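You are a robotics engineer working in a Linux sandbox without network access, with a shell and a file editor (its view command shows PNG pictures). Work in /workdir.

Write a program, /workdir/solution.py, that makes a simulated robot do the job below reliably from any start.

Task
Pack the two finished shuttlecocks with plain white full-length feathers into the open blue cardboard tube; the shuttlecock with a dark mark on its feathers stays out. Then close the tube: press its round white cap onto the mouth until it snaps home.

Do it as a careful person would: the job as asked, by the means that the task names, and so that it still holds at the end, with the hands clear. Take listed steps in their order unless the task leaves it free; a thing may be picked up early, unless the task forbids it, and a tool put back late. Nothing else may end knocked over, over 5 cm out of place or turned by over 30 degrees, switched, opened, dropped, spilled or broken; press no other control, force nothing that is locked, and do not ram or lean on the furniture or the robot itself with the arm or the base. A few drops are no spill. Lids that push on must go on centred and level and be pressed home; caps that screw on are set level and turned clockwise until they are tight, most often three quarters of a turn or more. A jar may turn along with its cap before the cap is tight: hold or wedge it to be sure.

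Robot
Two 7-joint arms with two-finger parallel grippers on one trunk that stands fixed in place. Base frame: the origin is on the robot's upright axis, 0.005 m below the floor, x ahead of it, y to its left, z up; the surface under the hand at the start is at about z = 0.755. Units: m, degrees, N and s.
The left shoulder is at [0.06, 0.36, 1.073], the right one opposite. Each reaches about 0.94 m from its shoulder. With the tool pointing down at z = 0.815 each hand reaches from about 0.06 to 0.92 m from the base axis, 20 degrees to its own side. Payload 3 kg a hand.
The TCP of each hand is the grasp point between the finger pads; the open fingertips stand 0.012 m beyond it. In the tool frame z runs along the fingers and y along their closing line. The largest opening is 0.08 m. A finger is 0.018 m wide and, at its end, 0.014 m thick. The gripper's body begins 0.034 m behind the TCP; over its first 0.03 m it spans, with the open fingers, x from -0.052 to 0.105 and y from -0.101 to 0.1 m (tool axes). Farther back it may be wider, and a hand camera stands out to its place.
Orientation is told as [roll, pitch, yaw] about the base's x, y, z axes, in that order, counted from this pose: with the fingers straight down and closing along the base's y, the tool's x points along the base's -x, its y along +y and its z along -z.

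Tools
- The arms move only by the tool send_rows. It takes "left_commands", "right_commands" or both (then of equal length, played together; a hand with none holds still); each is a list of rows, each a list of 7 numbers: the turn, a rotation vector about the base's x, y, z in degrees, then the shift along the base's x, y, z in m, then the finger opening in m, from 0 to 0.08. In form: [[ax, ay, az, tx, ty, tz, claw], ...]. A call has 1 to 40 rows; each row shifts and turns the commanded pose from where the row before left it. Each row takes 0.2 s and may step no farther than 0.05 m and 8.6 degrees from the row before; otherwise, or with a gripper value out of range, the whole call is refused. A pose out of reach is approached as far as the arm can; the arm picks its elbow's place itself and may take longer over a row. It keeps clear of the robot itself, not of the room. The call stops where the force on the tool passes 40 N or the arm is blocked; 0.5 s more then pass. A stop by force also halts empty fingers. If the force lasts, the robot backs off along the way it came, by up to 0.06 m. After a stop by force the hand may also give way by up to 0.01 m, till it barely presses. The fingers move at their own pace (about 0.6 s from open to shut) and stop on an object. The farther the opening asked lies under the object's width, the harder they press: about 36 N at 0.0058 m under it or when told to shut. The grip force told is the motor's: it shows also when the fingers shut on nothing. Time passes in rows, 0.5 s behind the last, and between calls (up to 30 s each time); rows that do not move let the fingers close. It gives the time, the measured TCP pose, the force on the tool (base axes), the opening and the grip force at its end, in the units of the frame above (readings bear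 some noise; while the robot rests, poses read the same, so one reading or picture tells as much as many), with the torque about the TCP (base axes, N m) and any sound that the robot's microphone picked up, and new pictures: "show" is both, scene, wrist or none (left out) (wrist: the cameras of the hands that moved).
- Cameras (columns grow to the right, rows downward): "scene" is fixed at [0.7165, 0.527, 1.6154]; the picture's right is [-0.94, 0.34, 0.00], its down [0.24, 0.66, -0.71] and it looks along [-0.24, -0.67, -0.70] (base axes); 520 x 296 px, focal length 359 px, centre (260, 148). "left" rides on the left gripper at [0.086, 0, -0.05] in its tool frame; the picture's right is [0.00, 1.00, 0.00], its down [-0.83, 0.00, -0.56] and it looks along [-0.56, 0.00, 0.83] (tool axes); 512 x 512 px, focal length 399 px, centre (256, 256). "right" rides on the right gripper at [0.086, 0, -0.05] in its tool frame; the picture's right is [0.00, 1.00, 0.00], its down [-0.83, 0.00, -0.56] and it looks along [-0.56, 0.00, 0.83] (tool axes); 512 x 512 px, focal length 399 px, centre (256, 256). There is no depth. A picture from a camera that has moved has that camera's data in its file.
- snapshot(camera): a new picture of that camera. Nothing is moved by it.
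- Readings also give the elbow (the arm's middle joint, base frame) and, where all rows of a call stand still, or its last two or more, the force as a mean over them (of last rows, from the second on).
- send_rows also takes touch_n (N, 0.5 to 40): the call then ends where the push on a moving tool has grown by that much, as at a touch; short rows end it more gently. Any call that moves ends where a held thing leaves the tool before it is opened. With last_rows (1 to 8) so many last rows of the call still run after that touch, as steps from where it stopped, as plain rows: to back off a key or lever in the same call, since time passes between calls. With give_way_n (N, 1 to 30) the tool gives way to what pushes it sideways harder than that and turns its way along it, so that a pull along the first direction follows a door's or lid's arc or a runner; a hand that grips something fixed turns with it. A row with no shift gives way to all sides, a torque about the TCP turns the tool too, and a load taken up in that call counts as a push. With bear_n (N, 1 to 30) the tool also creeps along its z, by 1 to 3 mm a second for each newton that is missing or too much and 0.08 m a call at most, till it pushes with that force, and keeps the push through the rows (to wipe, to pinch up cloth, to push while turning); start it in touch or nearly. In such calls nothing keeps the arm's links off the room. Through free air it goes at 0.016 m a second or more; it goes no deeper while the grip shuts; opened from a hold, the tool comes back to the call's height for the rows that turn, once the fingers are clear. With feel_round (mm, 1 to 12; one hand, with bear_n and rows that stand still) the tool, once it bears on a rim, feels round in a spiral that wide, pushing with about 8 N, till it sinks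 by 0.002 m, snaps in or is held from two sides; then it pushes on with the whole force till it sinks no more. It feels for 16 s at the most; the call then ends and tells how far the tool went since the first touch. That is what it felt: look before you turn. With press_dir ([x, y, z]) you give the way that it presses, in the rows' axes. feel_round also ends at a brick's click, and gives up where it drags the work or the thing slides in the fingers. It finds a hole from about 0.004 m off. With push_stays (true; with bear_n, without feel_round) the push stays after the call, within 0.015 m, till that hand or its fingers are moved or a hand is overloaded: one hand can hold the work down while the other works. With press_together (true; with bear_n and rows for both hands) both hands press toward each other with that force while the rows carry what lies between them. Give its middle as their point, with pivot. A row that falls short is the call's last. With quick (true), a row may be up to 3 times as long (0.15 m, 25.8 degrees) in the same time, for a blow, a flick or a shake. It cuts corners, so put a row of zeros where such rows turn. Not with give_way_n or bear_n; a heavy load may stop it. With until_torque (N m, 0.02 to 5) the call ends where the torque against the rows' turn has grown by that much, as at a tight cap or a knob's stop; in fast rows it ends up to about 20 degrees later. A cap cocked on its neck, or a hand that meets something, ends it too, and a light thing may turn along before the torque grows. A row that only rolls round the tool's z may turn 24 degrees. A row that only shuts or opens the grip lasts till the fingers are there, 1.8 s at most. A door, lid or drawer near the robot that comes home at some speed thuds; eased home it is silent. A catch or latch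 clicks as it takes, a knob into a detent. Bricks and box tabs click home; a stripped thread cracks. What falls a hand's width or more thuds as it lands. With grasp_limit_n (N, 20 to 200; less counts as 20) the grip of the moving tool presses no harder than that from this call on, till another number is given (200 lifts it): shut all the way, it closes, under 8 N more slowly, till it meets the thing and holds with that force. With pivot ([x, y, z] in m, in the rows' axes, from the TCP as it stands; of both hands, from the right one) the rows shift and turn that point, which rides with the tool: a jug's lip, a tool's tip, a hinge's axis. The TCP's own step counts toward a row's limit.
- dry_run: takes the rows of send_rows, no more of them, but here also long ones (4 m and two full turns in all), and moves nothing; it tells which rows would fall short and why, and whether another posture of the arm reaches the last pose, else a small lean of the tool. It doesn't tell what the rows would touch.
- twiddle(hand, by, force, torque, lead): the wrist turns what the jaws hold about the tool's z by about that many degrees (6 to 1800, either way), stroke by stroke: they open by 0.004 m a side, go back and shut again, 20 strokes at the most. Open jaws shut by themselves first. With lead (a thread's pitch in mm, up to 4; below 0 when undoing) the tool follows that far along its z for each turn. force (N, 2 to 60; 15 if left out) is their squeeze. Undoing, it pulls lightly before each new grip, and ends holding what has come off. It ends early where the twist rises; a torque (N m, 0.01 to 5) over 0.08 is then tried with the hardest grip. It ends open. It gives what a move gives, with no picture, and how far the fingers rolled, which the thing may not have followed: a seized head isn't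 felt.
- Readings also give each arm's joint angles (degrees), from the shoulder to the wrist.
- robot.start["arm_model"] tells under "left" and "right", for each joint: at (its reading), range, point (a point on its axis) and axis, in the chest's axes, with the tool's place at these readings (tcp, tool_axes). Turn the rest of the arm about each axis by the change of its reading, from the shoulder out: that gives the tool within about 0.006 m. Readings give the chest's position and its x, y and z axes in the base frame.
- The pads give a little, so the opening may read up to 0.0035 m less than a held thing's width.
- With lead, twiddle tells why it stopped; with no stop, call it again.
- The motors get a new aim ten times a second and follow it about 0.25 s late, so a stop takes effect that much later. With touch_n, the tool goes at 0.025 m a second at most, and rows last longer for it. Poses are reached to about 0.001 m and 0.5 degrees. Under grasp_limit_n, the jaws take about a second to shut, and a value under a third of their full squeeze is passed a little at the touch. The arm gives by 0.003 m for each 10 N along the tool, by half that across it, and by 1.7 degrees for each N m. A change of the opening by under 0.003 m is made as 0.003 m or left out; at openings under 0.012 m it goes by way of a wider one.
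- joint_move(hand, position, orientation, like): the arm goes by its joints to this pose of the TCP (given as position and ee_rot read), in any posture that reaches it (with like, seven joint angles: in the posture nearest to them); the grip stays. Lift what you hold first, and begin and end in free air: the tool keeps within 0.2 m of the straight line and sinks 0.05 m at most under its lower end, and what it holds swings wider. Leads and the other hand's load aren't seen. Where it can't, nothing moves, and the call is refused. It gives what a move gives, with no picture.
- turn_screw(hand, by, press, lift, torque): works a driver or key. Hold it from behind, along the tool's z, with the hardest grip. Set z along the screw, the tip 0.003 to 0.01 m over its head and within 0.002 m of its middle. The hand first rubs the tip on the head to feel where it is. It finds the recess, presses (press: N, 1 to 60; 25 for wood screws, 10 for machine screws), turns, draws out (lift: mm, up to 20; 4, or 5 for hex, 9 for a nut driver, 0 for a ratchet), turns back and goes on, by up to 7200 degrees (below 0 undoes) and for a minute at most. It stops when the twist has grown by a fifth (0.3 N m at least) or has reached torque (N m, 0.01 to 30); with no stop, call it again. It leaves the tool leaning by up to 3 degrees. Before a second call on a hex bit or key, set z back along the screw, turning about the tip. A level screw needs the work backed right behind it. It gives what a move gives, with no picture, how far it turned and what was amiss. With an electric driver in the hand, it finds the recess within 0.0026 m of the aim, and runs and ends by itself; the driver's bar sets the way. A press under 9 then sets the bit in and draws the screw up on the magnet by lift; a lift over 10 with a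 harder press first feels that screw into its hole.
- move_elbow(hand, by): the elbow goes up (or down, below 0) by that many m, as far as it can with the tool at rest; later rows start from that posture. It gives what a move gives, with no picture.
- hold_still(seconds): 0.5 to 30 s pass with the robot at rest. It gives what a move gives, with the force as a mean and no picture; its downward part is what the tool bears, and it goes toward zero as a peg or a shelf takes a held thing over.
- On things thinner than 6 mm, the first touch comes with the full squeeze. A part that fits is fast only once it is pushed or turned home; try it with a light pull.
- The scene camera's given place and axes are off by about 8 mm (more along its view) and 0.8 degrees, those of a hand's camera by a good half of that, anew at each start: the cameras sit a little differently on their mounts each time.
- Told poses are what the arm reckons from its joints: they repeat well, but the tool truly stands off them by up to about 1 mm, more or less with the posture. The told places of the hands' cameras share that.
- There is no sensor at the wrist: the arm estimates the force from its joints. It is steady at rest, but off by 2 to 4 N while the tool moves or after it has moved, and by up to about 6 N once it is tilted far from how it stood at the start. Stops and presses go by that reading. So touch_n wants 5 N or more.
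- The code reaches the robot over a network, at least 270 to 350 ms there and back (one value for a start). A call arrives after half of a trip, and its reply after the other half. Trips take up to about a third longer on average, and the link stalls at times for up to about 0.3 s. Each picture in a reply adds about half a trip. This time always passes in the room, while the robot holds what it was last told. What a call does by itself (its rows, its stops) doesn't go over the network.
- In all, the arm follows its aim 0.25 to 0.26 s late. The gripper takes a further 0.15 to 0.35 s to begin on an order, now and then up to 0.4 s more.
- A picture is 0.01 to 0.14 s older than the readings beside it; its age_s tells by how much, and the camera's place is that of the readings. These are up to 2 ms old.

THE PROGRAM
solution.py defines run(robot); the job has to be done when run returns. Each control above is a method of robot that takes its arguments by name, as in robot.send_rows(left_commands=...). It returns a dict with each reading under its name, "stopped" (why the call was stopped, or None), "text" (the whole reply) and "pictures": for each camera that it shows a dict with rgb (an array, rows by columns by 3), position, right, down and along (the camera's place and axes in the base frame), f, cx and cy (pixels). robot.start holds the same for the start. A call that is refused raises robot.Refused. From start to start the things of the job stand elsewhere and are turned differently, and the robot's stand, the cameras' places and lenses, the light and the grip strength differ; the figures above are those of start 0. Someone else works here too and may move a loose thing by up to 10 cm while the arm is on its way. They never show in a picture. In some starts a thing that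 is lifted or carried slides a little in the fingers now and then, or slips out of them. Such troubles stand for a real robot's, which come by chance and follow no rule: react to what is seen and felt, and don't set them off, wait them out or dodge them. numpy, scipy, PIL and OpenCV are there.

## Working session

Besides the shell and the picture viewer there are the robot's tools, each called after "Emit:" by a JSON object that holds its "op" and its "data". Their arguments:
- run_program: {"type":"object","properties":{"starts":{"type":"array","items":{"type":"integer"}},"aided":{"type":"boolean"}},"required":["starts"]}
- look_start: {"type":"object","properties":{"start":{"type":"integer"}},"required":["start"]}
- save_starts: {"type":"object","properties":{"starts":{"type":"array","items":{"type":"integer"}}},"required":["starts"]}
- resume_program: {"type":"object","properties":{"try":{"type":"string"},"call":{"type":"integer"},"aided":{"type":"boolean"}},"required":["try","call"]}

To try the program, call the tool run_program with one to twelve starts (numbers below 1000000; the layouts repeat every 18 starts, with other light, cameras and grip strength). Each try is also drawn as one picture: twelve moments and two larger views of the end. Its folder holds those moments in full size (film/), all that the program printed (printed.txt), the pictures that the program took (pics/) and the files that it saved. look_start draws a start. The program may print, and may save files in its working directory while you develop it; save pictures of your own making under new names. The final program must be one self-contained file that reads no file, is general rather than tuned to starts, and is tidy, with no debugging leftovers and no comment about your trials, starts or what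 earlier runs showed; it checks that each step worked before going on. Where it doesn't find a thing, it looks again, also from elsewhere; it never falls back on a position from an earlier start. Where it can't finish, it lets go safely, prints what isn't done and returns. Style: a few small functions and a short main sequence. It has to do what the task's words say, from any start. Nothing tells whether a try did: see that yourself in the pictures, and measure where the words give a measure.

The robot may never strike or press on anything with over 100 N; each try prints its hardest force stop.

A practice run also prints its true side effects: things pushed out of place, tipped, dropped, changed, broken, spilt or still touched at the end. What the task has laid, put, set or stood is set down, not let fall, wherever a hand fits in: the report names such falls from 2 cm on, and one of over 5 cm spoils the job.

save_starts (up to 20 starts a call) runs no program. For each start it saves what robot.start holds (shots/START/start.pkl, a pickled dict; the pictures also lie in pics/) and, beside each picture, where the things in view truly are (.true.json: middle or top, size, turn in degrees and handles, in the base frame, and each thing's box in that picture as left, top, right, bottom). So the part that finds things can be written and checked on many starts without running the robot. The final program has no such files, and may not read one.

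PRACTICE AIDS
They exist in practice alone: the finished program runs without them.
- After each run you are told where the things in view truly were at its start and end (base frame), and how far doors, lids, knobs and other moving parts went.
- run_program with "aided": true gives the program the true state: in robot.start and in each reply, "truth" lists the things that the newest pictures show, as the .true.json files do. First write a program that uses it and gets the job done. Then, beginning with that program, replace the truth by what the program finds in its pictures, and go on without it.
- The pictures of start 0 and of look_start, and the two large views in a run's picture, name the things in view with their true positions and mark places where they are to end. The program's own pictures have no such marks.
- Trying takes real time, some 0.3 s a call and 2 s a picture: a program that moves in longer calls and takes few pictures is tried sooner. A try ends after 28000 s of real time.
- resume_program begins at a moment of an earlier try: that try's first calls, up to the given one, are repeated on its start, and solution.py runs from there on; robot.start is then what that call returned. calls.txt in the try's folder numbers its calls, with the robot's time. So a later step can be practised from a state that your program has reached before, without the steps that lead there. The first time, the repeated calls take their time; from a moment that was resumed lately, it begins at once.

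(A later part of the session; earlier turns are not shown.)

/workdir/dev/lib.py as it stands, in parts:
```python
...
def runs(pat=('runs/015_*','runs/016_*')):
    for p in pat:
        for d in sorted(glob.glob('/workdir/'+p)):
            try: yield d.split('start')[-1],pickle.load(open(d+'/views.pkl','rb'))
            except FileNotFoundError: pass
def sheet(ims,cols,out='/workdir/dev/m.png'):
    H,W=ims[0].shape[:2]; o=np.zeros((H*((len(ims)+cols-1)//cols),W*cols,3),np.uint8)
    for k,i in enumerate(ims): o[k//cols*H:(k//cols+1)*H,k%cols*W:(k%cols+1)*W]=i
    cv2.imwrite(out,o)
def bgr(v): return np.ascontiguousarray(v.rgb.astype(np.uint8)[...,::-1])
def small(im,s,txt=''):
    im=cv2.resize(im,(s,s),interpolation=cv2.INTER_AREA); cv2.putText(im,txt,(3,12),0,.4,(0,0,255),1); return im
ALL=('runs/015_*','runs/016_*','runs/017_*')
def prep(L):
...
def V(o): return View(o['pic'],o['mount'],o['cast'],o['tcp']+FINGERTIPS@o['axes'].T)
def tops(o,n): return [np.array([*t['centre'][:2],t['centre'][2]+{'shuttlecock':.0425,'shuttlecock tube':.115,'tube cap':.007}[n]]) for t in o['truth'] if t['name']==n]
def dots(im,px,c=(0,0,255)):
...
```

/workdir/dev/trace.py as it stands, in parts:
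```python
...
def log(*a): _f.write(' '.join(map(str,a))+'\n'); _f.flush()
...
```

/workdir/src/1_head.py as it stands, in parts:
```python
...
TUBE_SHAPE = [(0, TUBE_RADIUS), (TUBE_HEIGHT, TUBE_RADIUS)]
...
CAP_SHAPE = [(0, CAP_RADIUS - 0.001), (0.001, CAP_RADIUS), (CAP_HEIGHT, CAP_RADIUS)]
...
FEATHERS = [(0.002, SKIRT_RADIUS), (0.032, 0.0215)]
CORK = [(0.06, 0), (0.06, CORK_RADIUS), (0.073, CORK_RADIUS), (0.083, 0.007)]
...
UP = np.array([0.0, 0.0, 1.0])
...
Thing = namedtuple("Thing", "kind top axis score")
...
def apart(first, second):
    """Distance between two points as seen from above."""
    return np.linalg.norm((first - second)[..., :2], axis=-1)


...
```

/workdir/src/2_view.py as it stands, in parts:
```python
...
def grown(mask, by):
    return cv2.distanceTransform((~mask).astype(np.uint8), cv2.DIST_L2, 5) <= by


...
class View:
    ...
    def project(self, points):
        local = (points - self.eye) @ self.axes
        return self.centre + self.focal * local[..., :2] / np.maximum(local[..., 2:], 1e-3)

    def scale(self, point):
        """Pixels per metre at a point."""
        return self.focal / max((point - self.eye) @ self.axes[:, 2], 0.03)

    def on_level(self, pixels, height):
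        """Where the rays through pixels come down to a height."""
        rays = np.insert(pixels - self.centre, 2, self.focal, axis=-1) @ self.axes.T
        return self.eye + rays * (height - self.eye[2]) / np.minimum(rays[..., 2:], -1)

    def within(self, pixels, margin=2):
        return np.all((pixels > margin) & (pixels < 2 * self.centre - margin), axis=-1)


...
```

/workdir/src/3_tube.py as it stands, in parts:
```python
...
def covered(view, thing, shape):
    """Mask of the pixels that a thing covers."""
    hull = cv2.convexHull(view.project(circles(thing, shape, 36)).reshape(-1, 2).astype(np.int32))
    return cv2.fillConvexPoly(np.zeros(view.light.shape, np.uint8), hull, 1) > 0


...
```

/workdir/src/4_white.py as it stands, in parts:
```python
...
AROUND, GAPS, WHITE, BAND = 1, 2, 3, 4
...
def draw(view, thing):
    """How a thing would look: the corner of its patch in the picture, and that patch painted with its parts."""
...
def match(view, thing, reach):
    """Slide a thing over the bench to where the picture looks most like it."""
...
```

```bash
cd /workdir && cut -c1-250 runs/018_start3/log.txt | sed -n '1,22p;55,200p' | grep -v "fit_tube\|has_moved"; echo; grep -v "LOOK\|fit_tube\|has_moved" runs/018_start1/log.txt | cut -c1-330 | sed -n '1,30p'
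```

```text
LOOK 0 survey left P([499.7, 129.8, 1220.2],12,0) 0.08 [('cock', [0.483, 0.223, 0.79], 0), ('tube', [0.656, -0.078, 0.862], 0), ('cock', [0.496, 0.063, 0.79], 0)]
LOOK 1 survey right P([500.0, -130.9, 1220.1],12,-0) 0.08 [('cock', [0.483, 0.223, 0.79], 0), ('tube', [0.656, -0.078, 0.862], 0), ('cock', [0.496, 0.063, 0.79], 0)]
LOOK 2 inspect_tube right P([628.4, -89.8, 1091.5],-15,25) 0.08 [('cock', [0.483, 0.223, 0.79], 0), ('tube', [0.656, -0.078, 0.862], 0), ('cock', [0.496, 0.063, 0.79], 0), (' cap', [0.516, -0.124, 0.754], 0)]
   see_tube -> [<tube [656.2, -78.3, 976.0] ax[-0.01, -0.0] 0.96>, None, True]
   find_fixtures -> [[50.9200, 0.0000, 3.0000, 50.0000]]
   find_things -> [<cap [516.0, -124.0, 760.0] ax[0.0, 0.0] 0.70>, <standing [496.2, 62.3, 831.0] ax[0.0, 0.0] 0.75>, <standing [483.0, 223.0, 831.0] ax[0.0, 0.0] 0.76>]
   find_things -> [<cap [515.5, -124.8, 760.0] ax[0.0, 0.0] 0.70>, <standing [498.0, 62.8, 831.0] ax[0.0, 0.0] 0.86>]
   survey -> [<standing [498.0, 62.8, 831.0] ax[0.0, 0.0] 0.86>, <standing [483.0, 223.0, 831.0] ax[0.0, 0.0] 0.76>, <cap [516.0, -124.0, 760.0] ax[0.0, 0.0] 0.70>]
None dry_run ['every row is in reach']
   plan -> [left, P([498.0, 62.8, 826.0],0,-14), 0]
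LOOK 3 approach right P([419.1, -488.8, 1199.9],-10,50) 0.08 [('cock', [0.483, 0.223, 0.79], 0), ('tube', [0.656, -0.078, 0.862], 0), ('cock', [0.496, 0.063, 0.79], 0), (' cap', [0.516, -0.124, 0.754], 0)]
LOOK 4 approach left P([498.2, 61.6, 885.3],0,-14) 0.08 [('cock', [0.483, 0.223, 0.79], 0), ('tube', [0.656, -0.078, 0.862], 0), ('cock', [0.496, 0.063, 0.79], 0), (' cap', [0.516, -0.124, 0.754], 0)]
   find_things -> [<standing [497.1, 62.2, 831.0] ax[0.0, 0.0] 0.95>]
   approach -> [left, <standing [497.1, 62.2, 831.0] ax[0.0, 0.0] 0.95>, P([497.1, 62.2, 826.0],0,-14), 0]
LOOK 5 carry_to_tube left P([656.0, -78.7, 1075.7],0,-16) 0.0664 [('cock', [0.483, 0.223, 0.79], 0), ('tube', [0.656, -0.078, 0.862], 0), ('cock', [0.656, -0.078, 1.04], 0), (' cap', [0.516, -0.124, 0.754], 0)]
   carry_to_tube -> P([656.2, -77.7, 1076.0],0,-16)
LOOK 6 pack_shuttlecock left P([655.7, -77.3, 1075.4],-0,-16) 0.08 [('cock', [0.483, 0.223, 0.79], 0), ('tube', [0.657, -0.078, 0.862], 0), ('cock', [0.653, -0.078, 0.794], 4), (' cap', [0.516, -0.124, 0.754], 0)]
   find_things -> [<cap [516.0, -123.1, 761.0] ax[0.0, 0.0] 0.72>]
   survey -> [<cap [516.0, -123.1, 761.0] ax[0.0, 0.0] 0.72>]
   seating -> [[-0.1397 -0.0456  0.    ], -0.2300]
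None dry_run ['every row is in reach']
   plan -> [right, P([516.0, -123.1, 761.0],0,17), 0]
LOOK 17 approach left P([420.7, 488.9, 1199.7],-10,-50) 0.08 [('cock', [0.654, -0.077, 0.819], 4), ('tube', [0.657, -0.078, 0.862], 0), ('cock', [0.653, -0.078, 0.794], 5), (' cap', [0.516, -0.124, 0.754], 0)]
LOOK 18 approach right P([515.8, -121.0, 845.9],0,17) 0.0798 [('cock', [0.654, -0.077, 0.819], 4), ('tube', [0.657, -0.078, 0.862], 0), ('cock', [0.653, -0.078, 0.794], 5), (' cap', [0.516, -0.124, 0.754], 0)]
   find_things -> [<cap [514.7, -123.5, 761.0] ax[0.0, 0.0] 0.87>]
   approach -> [right, <cap [514.7, -123.5, 761.0] ax[0.0, 0.0] 0.87>, P([514.7, -123.5, 761.0],0,17), 0]
LOOK 19 take_cap right P([486.0, -133.0, 761.0],0,18) 0.0798 [('cock', [0.654, -0.077, 0.819], 4), ('tube', [0.657, -0.078, 0.862], 0), ('cock', [0.653, -0.078, 0.794], 5), (' cap', [0.516, -0.124, 0.754], 0)]
LOOK 20 take_cap right P([516.2, -123.2, 760.7],0,18) 0.0798 [('cock', [0.654, -0.077, 0.819], 4), ('tube', [0.657, -0.078, 0.862], 0), ('cock', [0.653, -0.078, 0.794], 5), (' cap', [0.516, -0.123, 0.754], 0)]
LOOK 21 carry_to_tube right P([655.2, -77.6, 1027.7],0,15) 0.0786 [('cock', [0.654, -0.077, 0.819], 4), ('tube', [0.657, -0.078, 0.862], 0), ('cock', [0.653, -0.078, 0.794], 5), (' cap', [0.655, -0.078, 1.02], 0)]
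   carry_to_tube -> P([656.5, -78.3, 1027.0],0,15)
LOOK 22 seat_cap right P([655.2, -77.6, 1027.7],0,15) 0.0786 [('cock', [0.654, -0.077, 0.819], 4), ('tube', [0.657, -0.078, 0.862], 0), ('cock', [0.653, -0.078, 0.794], 5), (' cap', [0.655, -0.078, 1.02], 0)]
   seating -> [[-0.0012 -0.0001 -0.    ], 0.0373]
   seating -> [[-0.0012 -0.0001 -0.    ], 0.0373]
LOOK 23 seat_cap right P([656.0, -77.5, 993.1],0,15) 0.0786 [('cock', [0.654, -0.077, 0.819], 4), ('tube', [0.657, -0.078, 0.862], 0), ('cock', [0.653, -0.078, 0.794], 5), (' cap', [0.656, -0.078, 0.987], 0)]
   seating -> [[-0.0003  0.0005 -0.    ], 0.0025]
   seating -> [[-0.0003  0.0005 -0.    ], 0.0025]
LOOK 24 seat_cap right P([656.8, -78.5, 993.4],0,15) 0.0786 [('cock', [0.654, -0.077, 0.819], 4), ('tube', [0.657, -0.078, 0.862], 0), ('cock', [0.653, -0.078, 0.794], 5), (' cap', [0.657, -0.078, 0.987], 0)]
   seating -> [[ 0.0006 -0.0002  0.    ], 0.0024]
   seating -> [[ 0.0006 -0.0002  0.    ], 0.0024]
LOOK 25 seat_cap right P([656.2, -77.8, 993.3],0,15) 0.0786 [('cock', [0.654, -0.077, 0.819], 4), ('tube', [0.657, -0.078, 0.862], 0), ('cock', [0.653, -0.078, 0.794], 5), (' cap', [0.656, -0.078, 0.987], 0)]
   seating -> [[-0.0001  0.0005 -0.    ], 0.0025]
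   seating -> [[-0.0001  0.0005 -0.    ], 0.0025]
LOOK 26 seat_cap right P([656.3, -79.3, 993.1],0,15) 0.0786 [('cock', [0.654, -0.077, 0.819], 4), ('tube', [0.657, -0.078, 0.862], 0), ('cock', [0.653, -0.078, 0.794], 5), (' cap', [0.656, -0.079, 0.987], 0)]
   seating -> [[-0.0001 -0.0011 -0.    ], 0.0026]
   seating -> [[-0.0001 -0.0011 -0.    ], 0.0026]
LOOK 27 seat_cap right P([656.3, -77.7, 993.1],0,15) 0.0786 [('cock', [0.654, -0.077, 0.819], 4), ('tube', [0.657, -0.078, 0.862], 0), ('cock', [0.653, -0.078, 0.794], 5), (' cap', [0.656, -0.078, 0.987], 0)]
   seating -> [[-0.0002  0.0004 -0.    ], 0.0024]
   seating -> [[-0.0002  0.0004 -0.    ], 0.0024]
LOOK 28 seat_cap right P([657.2, -77.2, 980.7],-0,15) 0.0786 [('cock', [0.654, -0.077, 0.819], 4), ('tube', [0.657, -0.078, 0.862], 0), ('cock', [0.653, -0.078, 0.794], 5), (' cap', [0.657, -0.077, 0.974], 0)]
   seating -> [[ 0.0001  0.0003 -0.    ], -0.0090]
150.7 send_rows ['heard: snap', "stopped in row 22 (right hand): the force on the tool changed by as much as was asked; the commanded pose now lies on the row's line, as far along as the tool got"]
LOOK 29 press_cap right P([629.1, -85.8, 1039.3],-25,15) 0.0798 [('cock', [0.654, -0.077, 0.819], 4), ('tube', [0.657, -0.078, 0.862], 0), ('cock', [0.653, -0.078, 0.794], 5), (' cap', [0.657, -0.078, 0.973], 0)]
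   see_tube -> [<tube [657.1, -77.8, 976.3] ax[0.0, 0.0] 0.21>, <cap [656.7, -77.9, 980.4] ax[0.0, -0.0] 1.00>, False]
   seating -> [[-0.0004 -0.0001  0.    ], -0.0099]
PRINT Done: the plain shuttlecocks are in the tube and the cap has snapped home.

   see_tube -> [<tube [857.4, -13.4, 971.0] ax[-0.01, 0.0] 1.00>, None, True]
   find_fixtures -> [[50.8399, 3.2208, 3.0000, 50.0000]]
   find_things -> [<cap [655.6, -156.2, 755.0] ax[0.0, 0.0] 0.90>, <standing [458.7, 101.3, 826.0] ax[0.0, 0.0] 0.79>]
   find_things -> [<cap [661.5, -153.2, 755.0] ax[0.0, 0.0] 0.69>, <standing [938.9, 14.0, 826.0] ax[0.0, 0.0] 0.50>, <lying [983.4, 23.8, 772.3] ax[0.68, 0.68] 0.67>]
   survey -> [<cap [655.6, -156.2, 755.0] ax[0.0, 0.0] 0.90>, <standing [458.7, 101.3, 826.0] ax[0.0, 0.0] 0.79>, <lying [983.4, 23.8, 772.3] ax[0.68, 0.68] 0.67>]
None dry_run ['every row is in reach']
   plan -> [right, P([458.7, 101.3, 821.0],-35,39), -35]
   find_things -> [<standing [464.4, 105.3, 826.0] ax[0.0, 0.0] 0.65>, <standing [464.8, 102.1, 826.0] ax[0.0, 0.0] 0.77>]
   approach -> [right, <standing [464.8, 102.1, 826.0] ax[0.0, 0.0] 0.77>, P([464.8, 102.1, 821.0],-35,39), -35]
   carry_to_tube -> P([857.8, -12.7, 1071.0],-35,23)
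   see_tube -> [<tube [857.3, -13.4, 970.7] ax[-0.01, -0.0] 1.00>, None, True]
   see_tube -> [<tube [855.9, -13.3, 970.8] ax[-0.0, 0.0] 1.00>, None, True]
   find_fixtures -> [[50.8686, 2.7735, 3.0000, 50.0000]]
   find_things -> [<cap [659.9, -153.1, 754.8] ax[0.0, 0.0] 0.69>, <standing [939.0, 5.5, 825.8] ax[0.0, 0.0] 0.51>, <lying [972.0, 17.8, 772.1] ax[-0.95, -0.17] 0.67>]
   find_things -> [<standing [771.2, -154.4, 825.8] ax[0.0, 0.0] 0.65>, <cap [657.2, -156.4, 754.8] ax[0.0, 0.0] 0.91>]
   survey -> [<cap [657.2, -156.4, 754.8] ax[0.0, 0.0] 0.91>, <lying [972.0, 17.8, 772.1] ax[-0.95, -0.17] 0.67>, <standing [771.2, -154.4, 825.8] ax[0.0, 0.0] 0.65>]
PRINT Setback: neither hand can take the next thing to the tube
   see_tube -> [<tube [857.7, -13.4, 970.8] ax[-0.01, -0.0] 1.00>, None, True]
   find_fixtures -> [[50.8470, 3.1189, 3.0000, 50.0000]]
   find_things -> [<standing [769.5, -154.2, 825.8] ax[0.0, 0.0] 0.64>, <cap [657.3, -156.6, 754.8] ax[0.0, 0.0] 0.91>]
   find_things -> [<cap [659.8, -151.7, 754.8] ax[0.0, 0.0] 0.68>, <standing [629.7, -149.1, 825.8] ax[0.0, 0.0] 0.61>, <standing [939.0, 13.9, 825.8] ax[0.0, 0.0] 0.51>, <lying [983.4, 23.9, 772.1] ax[0.68, 0.68] 0.66>]
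   survey -> [<cap [657.3, -156.6, 754.8] ax[0.0, 0.0] 0.91>, <lying [983.4, 23.9, 772.1] ax[0.68, 0.68] 0.66>, <standing [769.5, -154.2, 825.8] ax[0.0, 0.0] 0.64>]
None dry_run ['every row is in reach']
   plan -> [right, P([769.5, -154.2, 820.8],-35,16), -35]
   find_things -> []
PRINT Setback: a thing is no longer where it was seen
   see_tube -> [<tube [855.9, -13.2, 970.9] ax[-0.0, 0.0] 1.00>, None, True]
   find_fixtures -> [[50.8464, 3.1189, 3.0000, 50.0000]]
   find_things -> [<cap [659.8, -151.7, 754.9] ax[0.0, 0.0] 0.69>, <standing [629.8, -149.2, 825.9] ax[0.0, 0.0] 0.61>, <standing [941.0, 0.1, 825.9] ax[0.0, 0.0] 0.51>, <lying [971.6, 17.2, 772.2] ax[-0.95, -0.13] 0.68>]
   find_things -> [<standing [769.5, -154.2, 825.9] ax[0.0, 0.0] 0.62>, <cap [657.1, -156.7, 754.9] ax[0.0, 0.0] 0.90>]
```

```bash
cd /workdir && cat > dev/v.py <<'EOF'
import sys
from lib import *
L=pickle.load(open(sys.argv[1]+'/views.pkl','rb')); ims=[]; ims2=[]
for k in map(int,sys.argv[2:]):
    o=L[k]; v=V(o); ims.append(small(bgr(v),360,f"{k} {o['tag']} {o['side']}"))
    ims2.append(small((np.dstack([np.maximum(v.bluish,v.white),v.white,np.maximum(v.white,.4*v.brown)])*255).astype(np.uint8),360))
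sheet(ims+ims2,len(ims))
EOF
grep "LOOK" runs/018_start1/log.txt | cut -c1-70 | sed -n '1,16p'; python3 dev/v.py runs/018_start1 1 3 4 14
```

```text
LOOK 0 survey left P([499.8, 130.4, 1220.1],12,0) 0.08 [('cock', [0.46
LOOK 1 survey right P([500.0, -129.8, 1219.6],12,0) 0.08 [('cock', [0.
LOOK 2 inspect_tube right P([795.9, -39.3, 1080.6],-30,23) 0.08 [('coc
LOOK 3 approach left P([419.7, 490.1, 1200.4],-10,-50) 0.08 [('cock', 
LOOK 4 approach right P([433.6, 79.9, 870.3],-35,39) 0.08 [('cock', [0
LOOK 5 carry_to_tube right P([857.6, -13.5, 1071.3],-35,24) 0.0665 [('
LOOK 6 pack_shuttlecock right P([815.6, -31.3, 1054.4],-35,23) 0.08 [(
LOOK 7 survey right P([499.4, -130.1, 1219.9],12,0) 0.08 [('cock', [0.
LOOK 8 survey left P([499.8, 130.7, 1220.0],12,0) 0.08 [('cock', [0.85
LOOK 9 inspect_tube left P([807.8, 0.8, 1066.4],-30,-26) 0.08 [('cock'
LOOK 10 survey left P([500.3, 129.9, 1219.4],12,0) 0.08 [('cock', [0.8
LOOK 11 survey right P([499.8, -130.1, 1220.2],12,-0) 0.08 [('cock', [
LOOK 12 inspect_tube right P([806.7, -41.8, 1067.2],-30,23) 0.08 [('co
LOOK 13 approach left P([420.3, 490.2, 1200.6],-10,-50) 0.08 [('cock',
LOOK 14 approach right P([736.8, -162.8, 870.3],-35,16) 0.08 [('cock',
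LOOK 15 survey right P([499.4, -129.5, 1220.7],12,0) 0.08 [('cock', [0
```

View /workdir/dev/m.png

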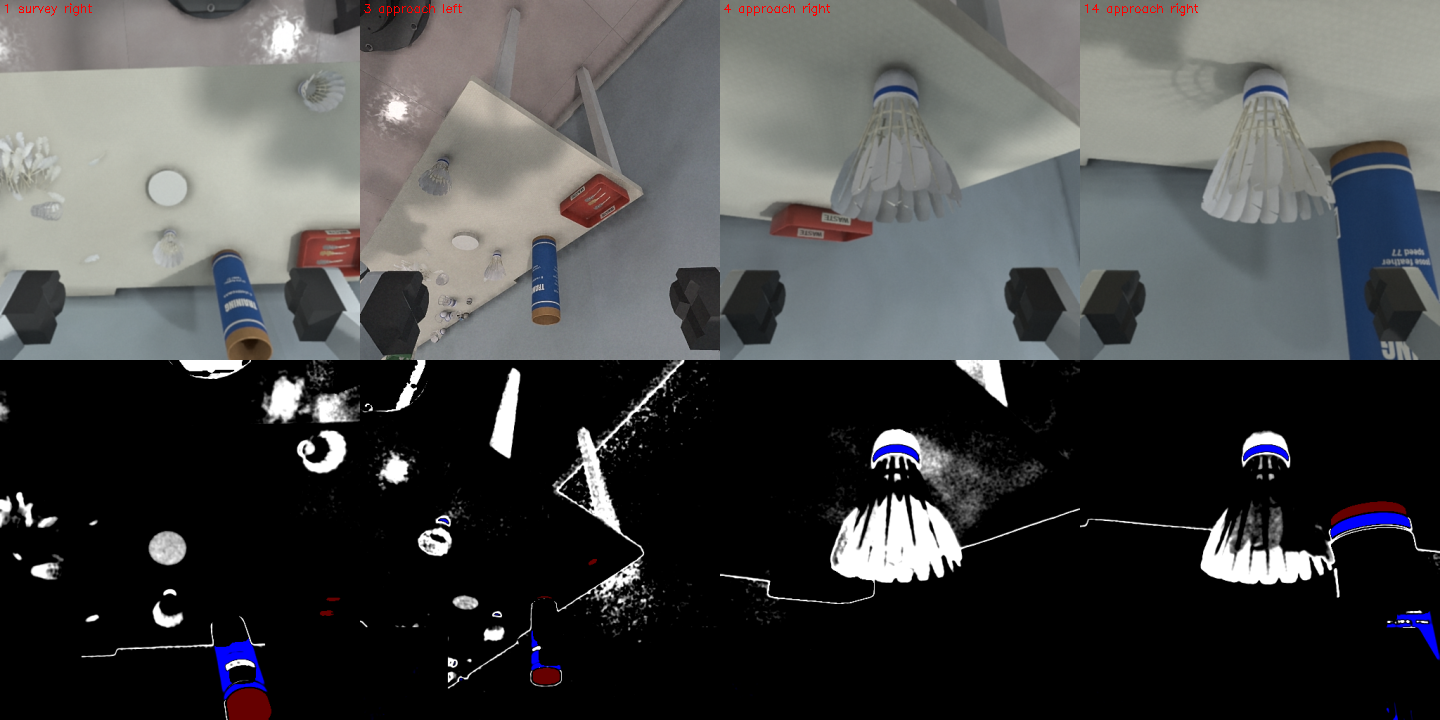

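```bash
cd /workdir && cat > dev/d.py <<'EOF'
from lib import *
rng=np.random.default_rng(0); S={k:[] for k in('feather','cap','bench','floor','wall')}
for s,L in runs(ALL):
    prep(L); cap0=tops([o for o in L if o['tag']=='capnear'][0],'tube cap')[0]
    for o in L:
        if o['tag'] not in('near','survey','capnear'): continue
        v=V(o); T=tops(o,'shuttlecock tube')[0]; b=T[2]-.23
        lg=np.log((cv2.GaussianBlur(v.rgb,(0,0),1.2)+4)/(o['cast']+4)); F=np.dstack([lg[...,2]-lg[...,:2].mean(2),lg[...,0]-lg[...,1],np.log(v.light)])
        def add(k,px):
            px=px[v.within(px)].astype(int); px=px[v.free[px[:,1],px[:,0]]]
            if len(px): px=px[rng.integers(len(px),size=300)]; S[k].append(F[px[:,1],px[:,0]])
        occ=covered(v,Thing('',T,UP,0),TUBE_SHAPE)|v.red|v.blue|v.brown; m=covered(v,Thing('',cap0,UP,0),CAP_SHAPE); occ|=m
        if o['tag']!='near': add('cap',np.argwhere(covered(v,Thing('',cap0,UP,0),[(0,.03)]))[:,::-1])
        for q in tops(o,'shuttlecock'):
            if apart(q,T)<.03: continue
            t=Thing('standing',q,UP,0); occ|=covered(v,t,FEATHERS+CORK)
            if v.within(v.project(q)):
                t=match(v,t,.006); c,p=draw(v,t); add('feather',np.argwhere(~grown(p!=WHITE,.002*v.scale(q)))[:,::-1]+c)
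        px=np.argwhere(~grown(occ,12))[::7,::-1]; P=v.on_level(px,b)
        add('bench',px[(P[:,0]>.44)&(P[:,0]<.72)&(P[:,1]>-.22)&(P[:,1]<.22)]); add('floor',px[(P[:,0]<.31)&(P[:,0]>.25)]); add('wall',px[P[:,0]>1.])
ims=[]
for a,b,ra,rb in ((0,1,(-.06,.24),(-.15,.1)),(0,2,(-.06,.24),(-1.2,.4))):
    im=np.full((750,900,3),255,np.uint8)
    for x in np.arange(-.06,.24,.02): u=int((x-ra[0])/(ra[1]-ra[0])*900); cv2.line(im,(u,0),(u,750),(220,)*3); cv2.putText(im,f'{x:.2f}',(u,745),0,.4,0)
    for y in np.arange(rb[0],rb[1],.025 if b==1 else .2): u=int((y-rb[0])/(rb[1]-rb[0])*750); cv2.line(im,(0,u),(900,u),(220,)*3); cv2.putText(im,f'{y:.3f}',(0,u),0,.4,0)
    for (k,x),col in zip(S.items(),((0,0,255),(0,160,0),(0,0,0),(255,0,255),(255,0,0))):
        x=np.concatenate(x); H=gaussian_filter(np.histogram2d(x[:,b],x[:,a],(750,900),(rb,ra))[0],7); z=np.sort(H.ravel())[::-1]; cs=np.cumsum(z)/z.sum()
        for fr,th in ((.5,3),(.9,2),(.98,1)): cv2.drawContours(im,cv2.findContours((H>z[np.searchsorted(cs,fr)]).astype(np.uint8),cv2.RETR_LIST,1)[0],-1,col,th)
    ims.append(im)
sheet(ims,2)
EOF
python3 dev/d.py
```

```text
(no output)
```

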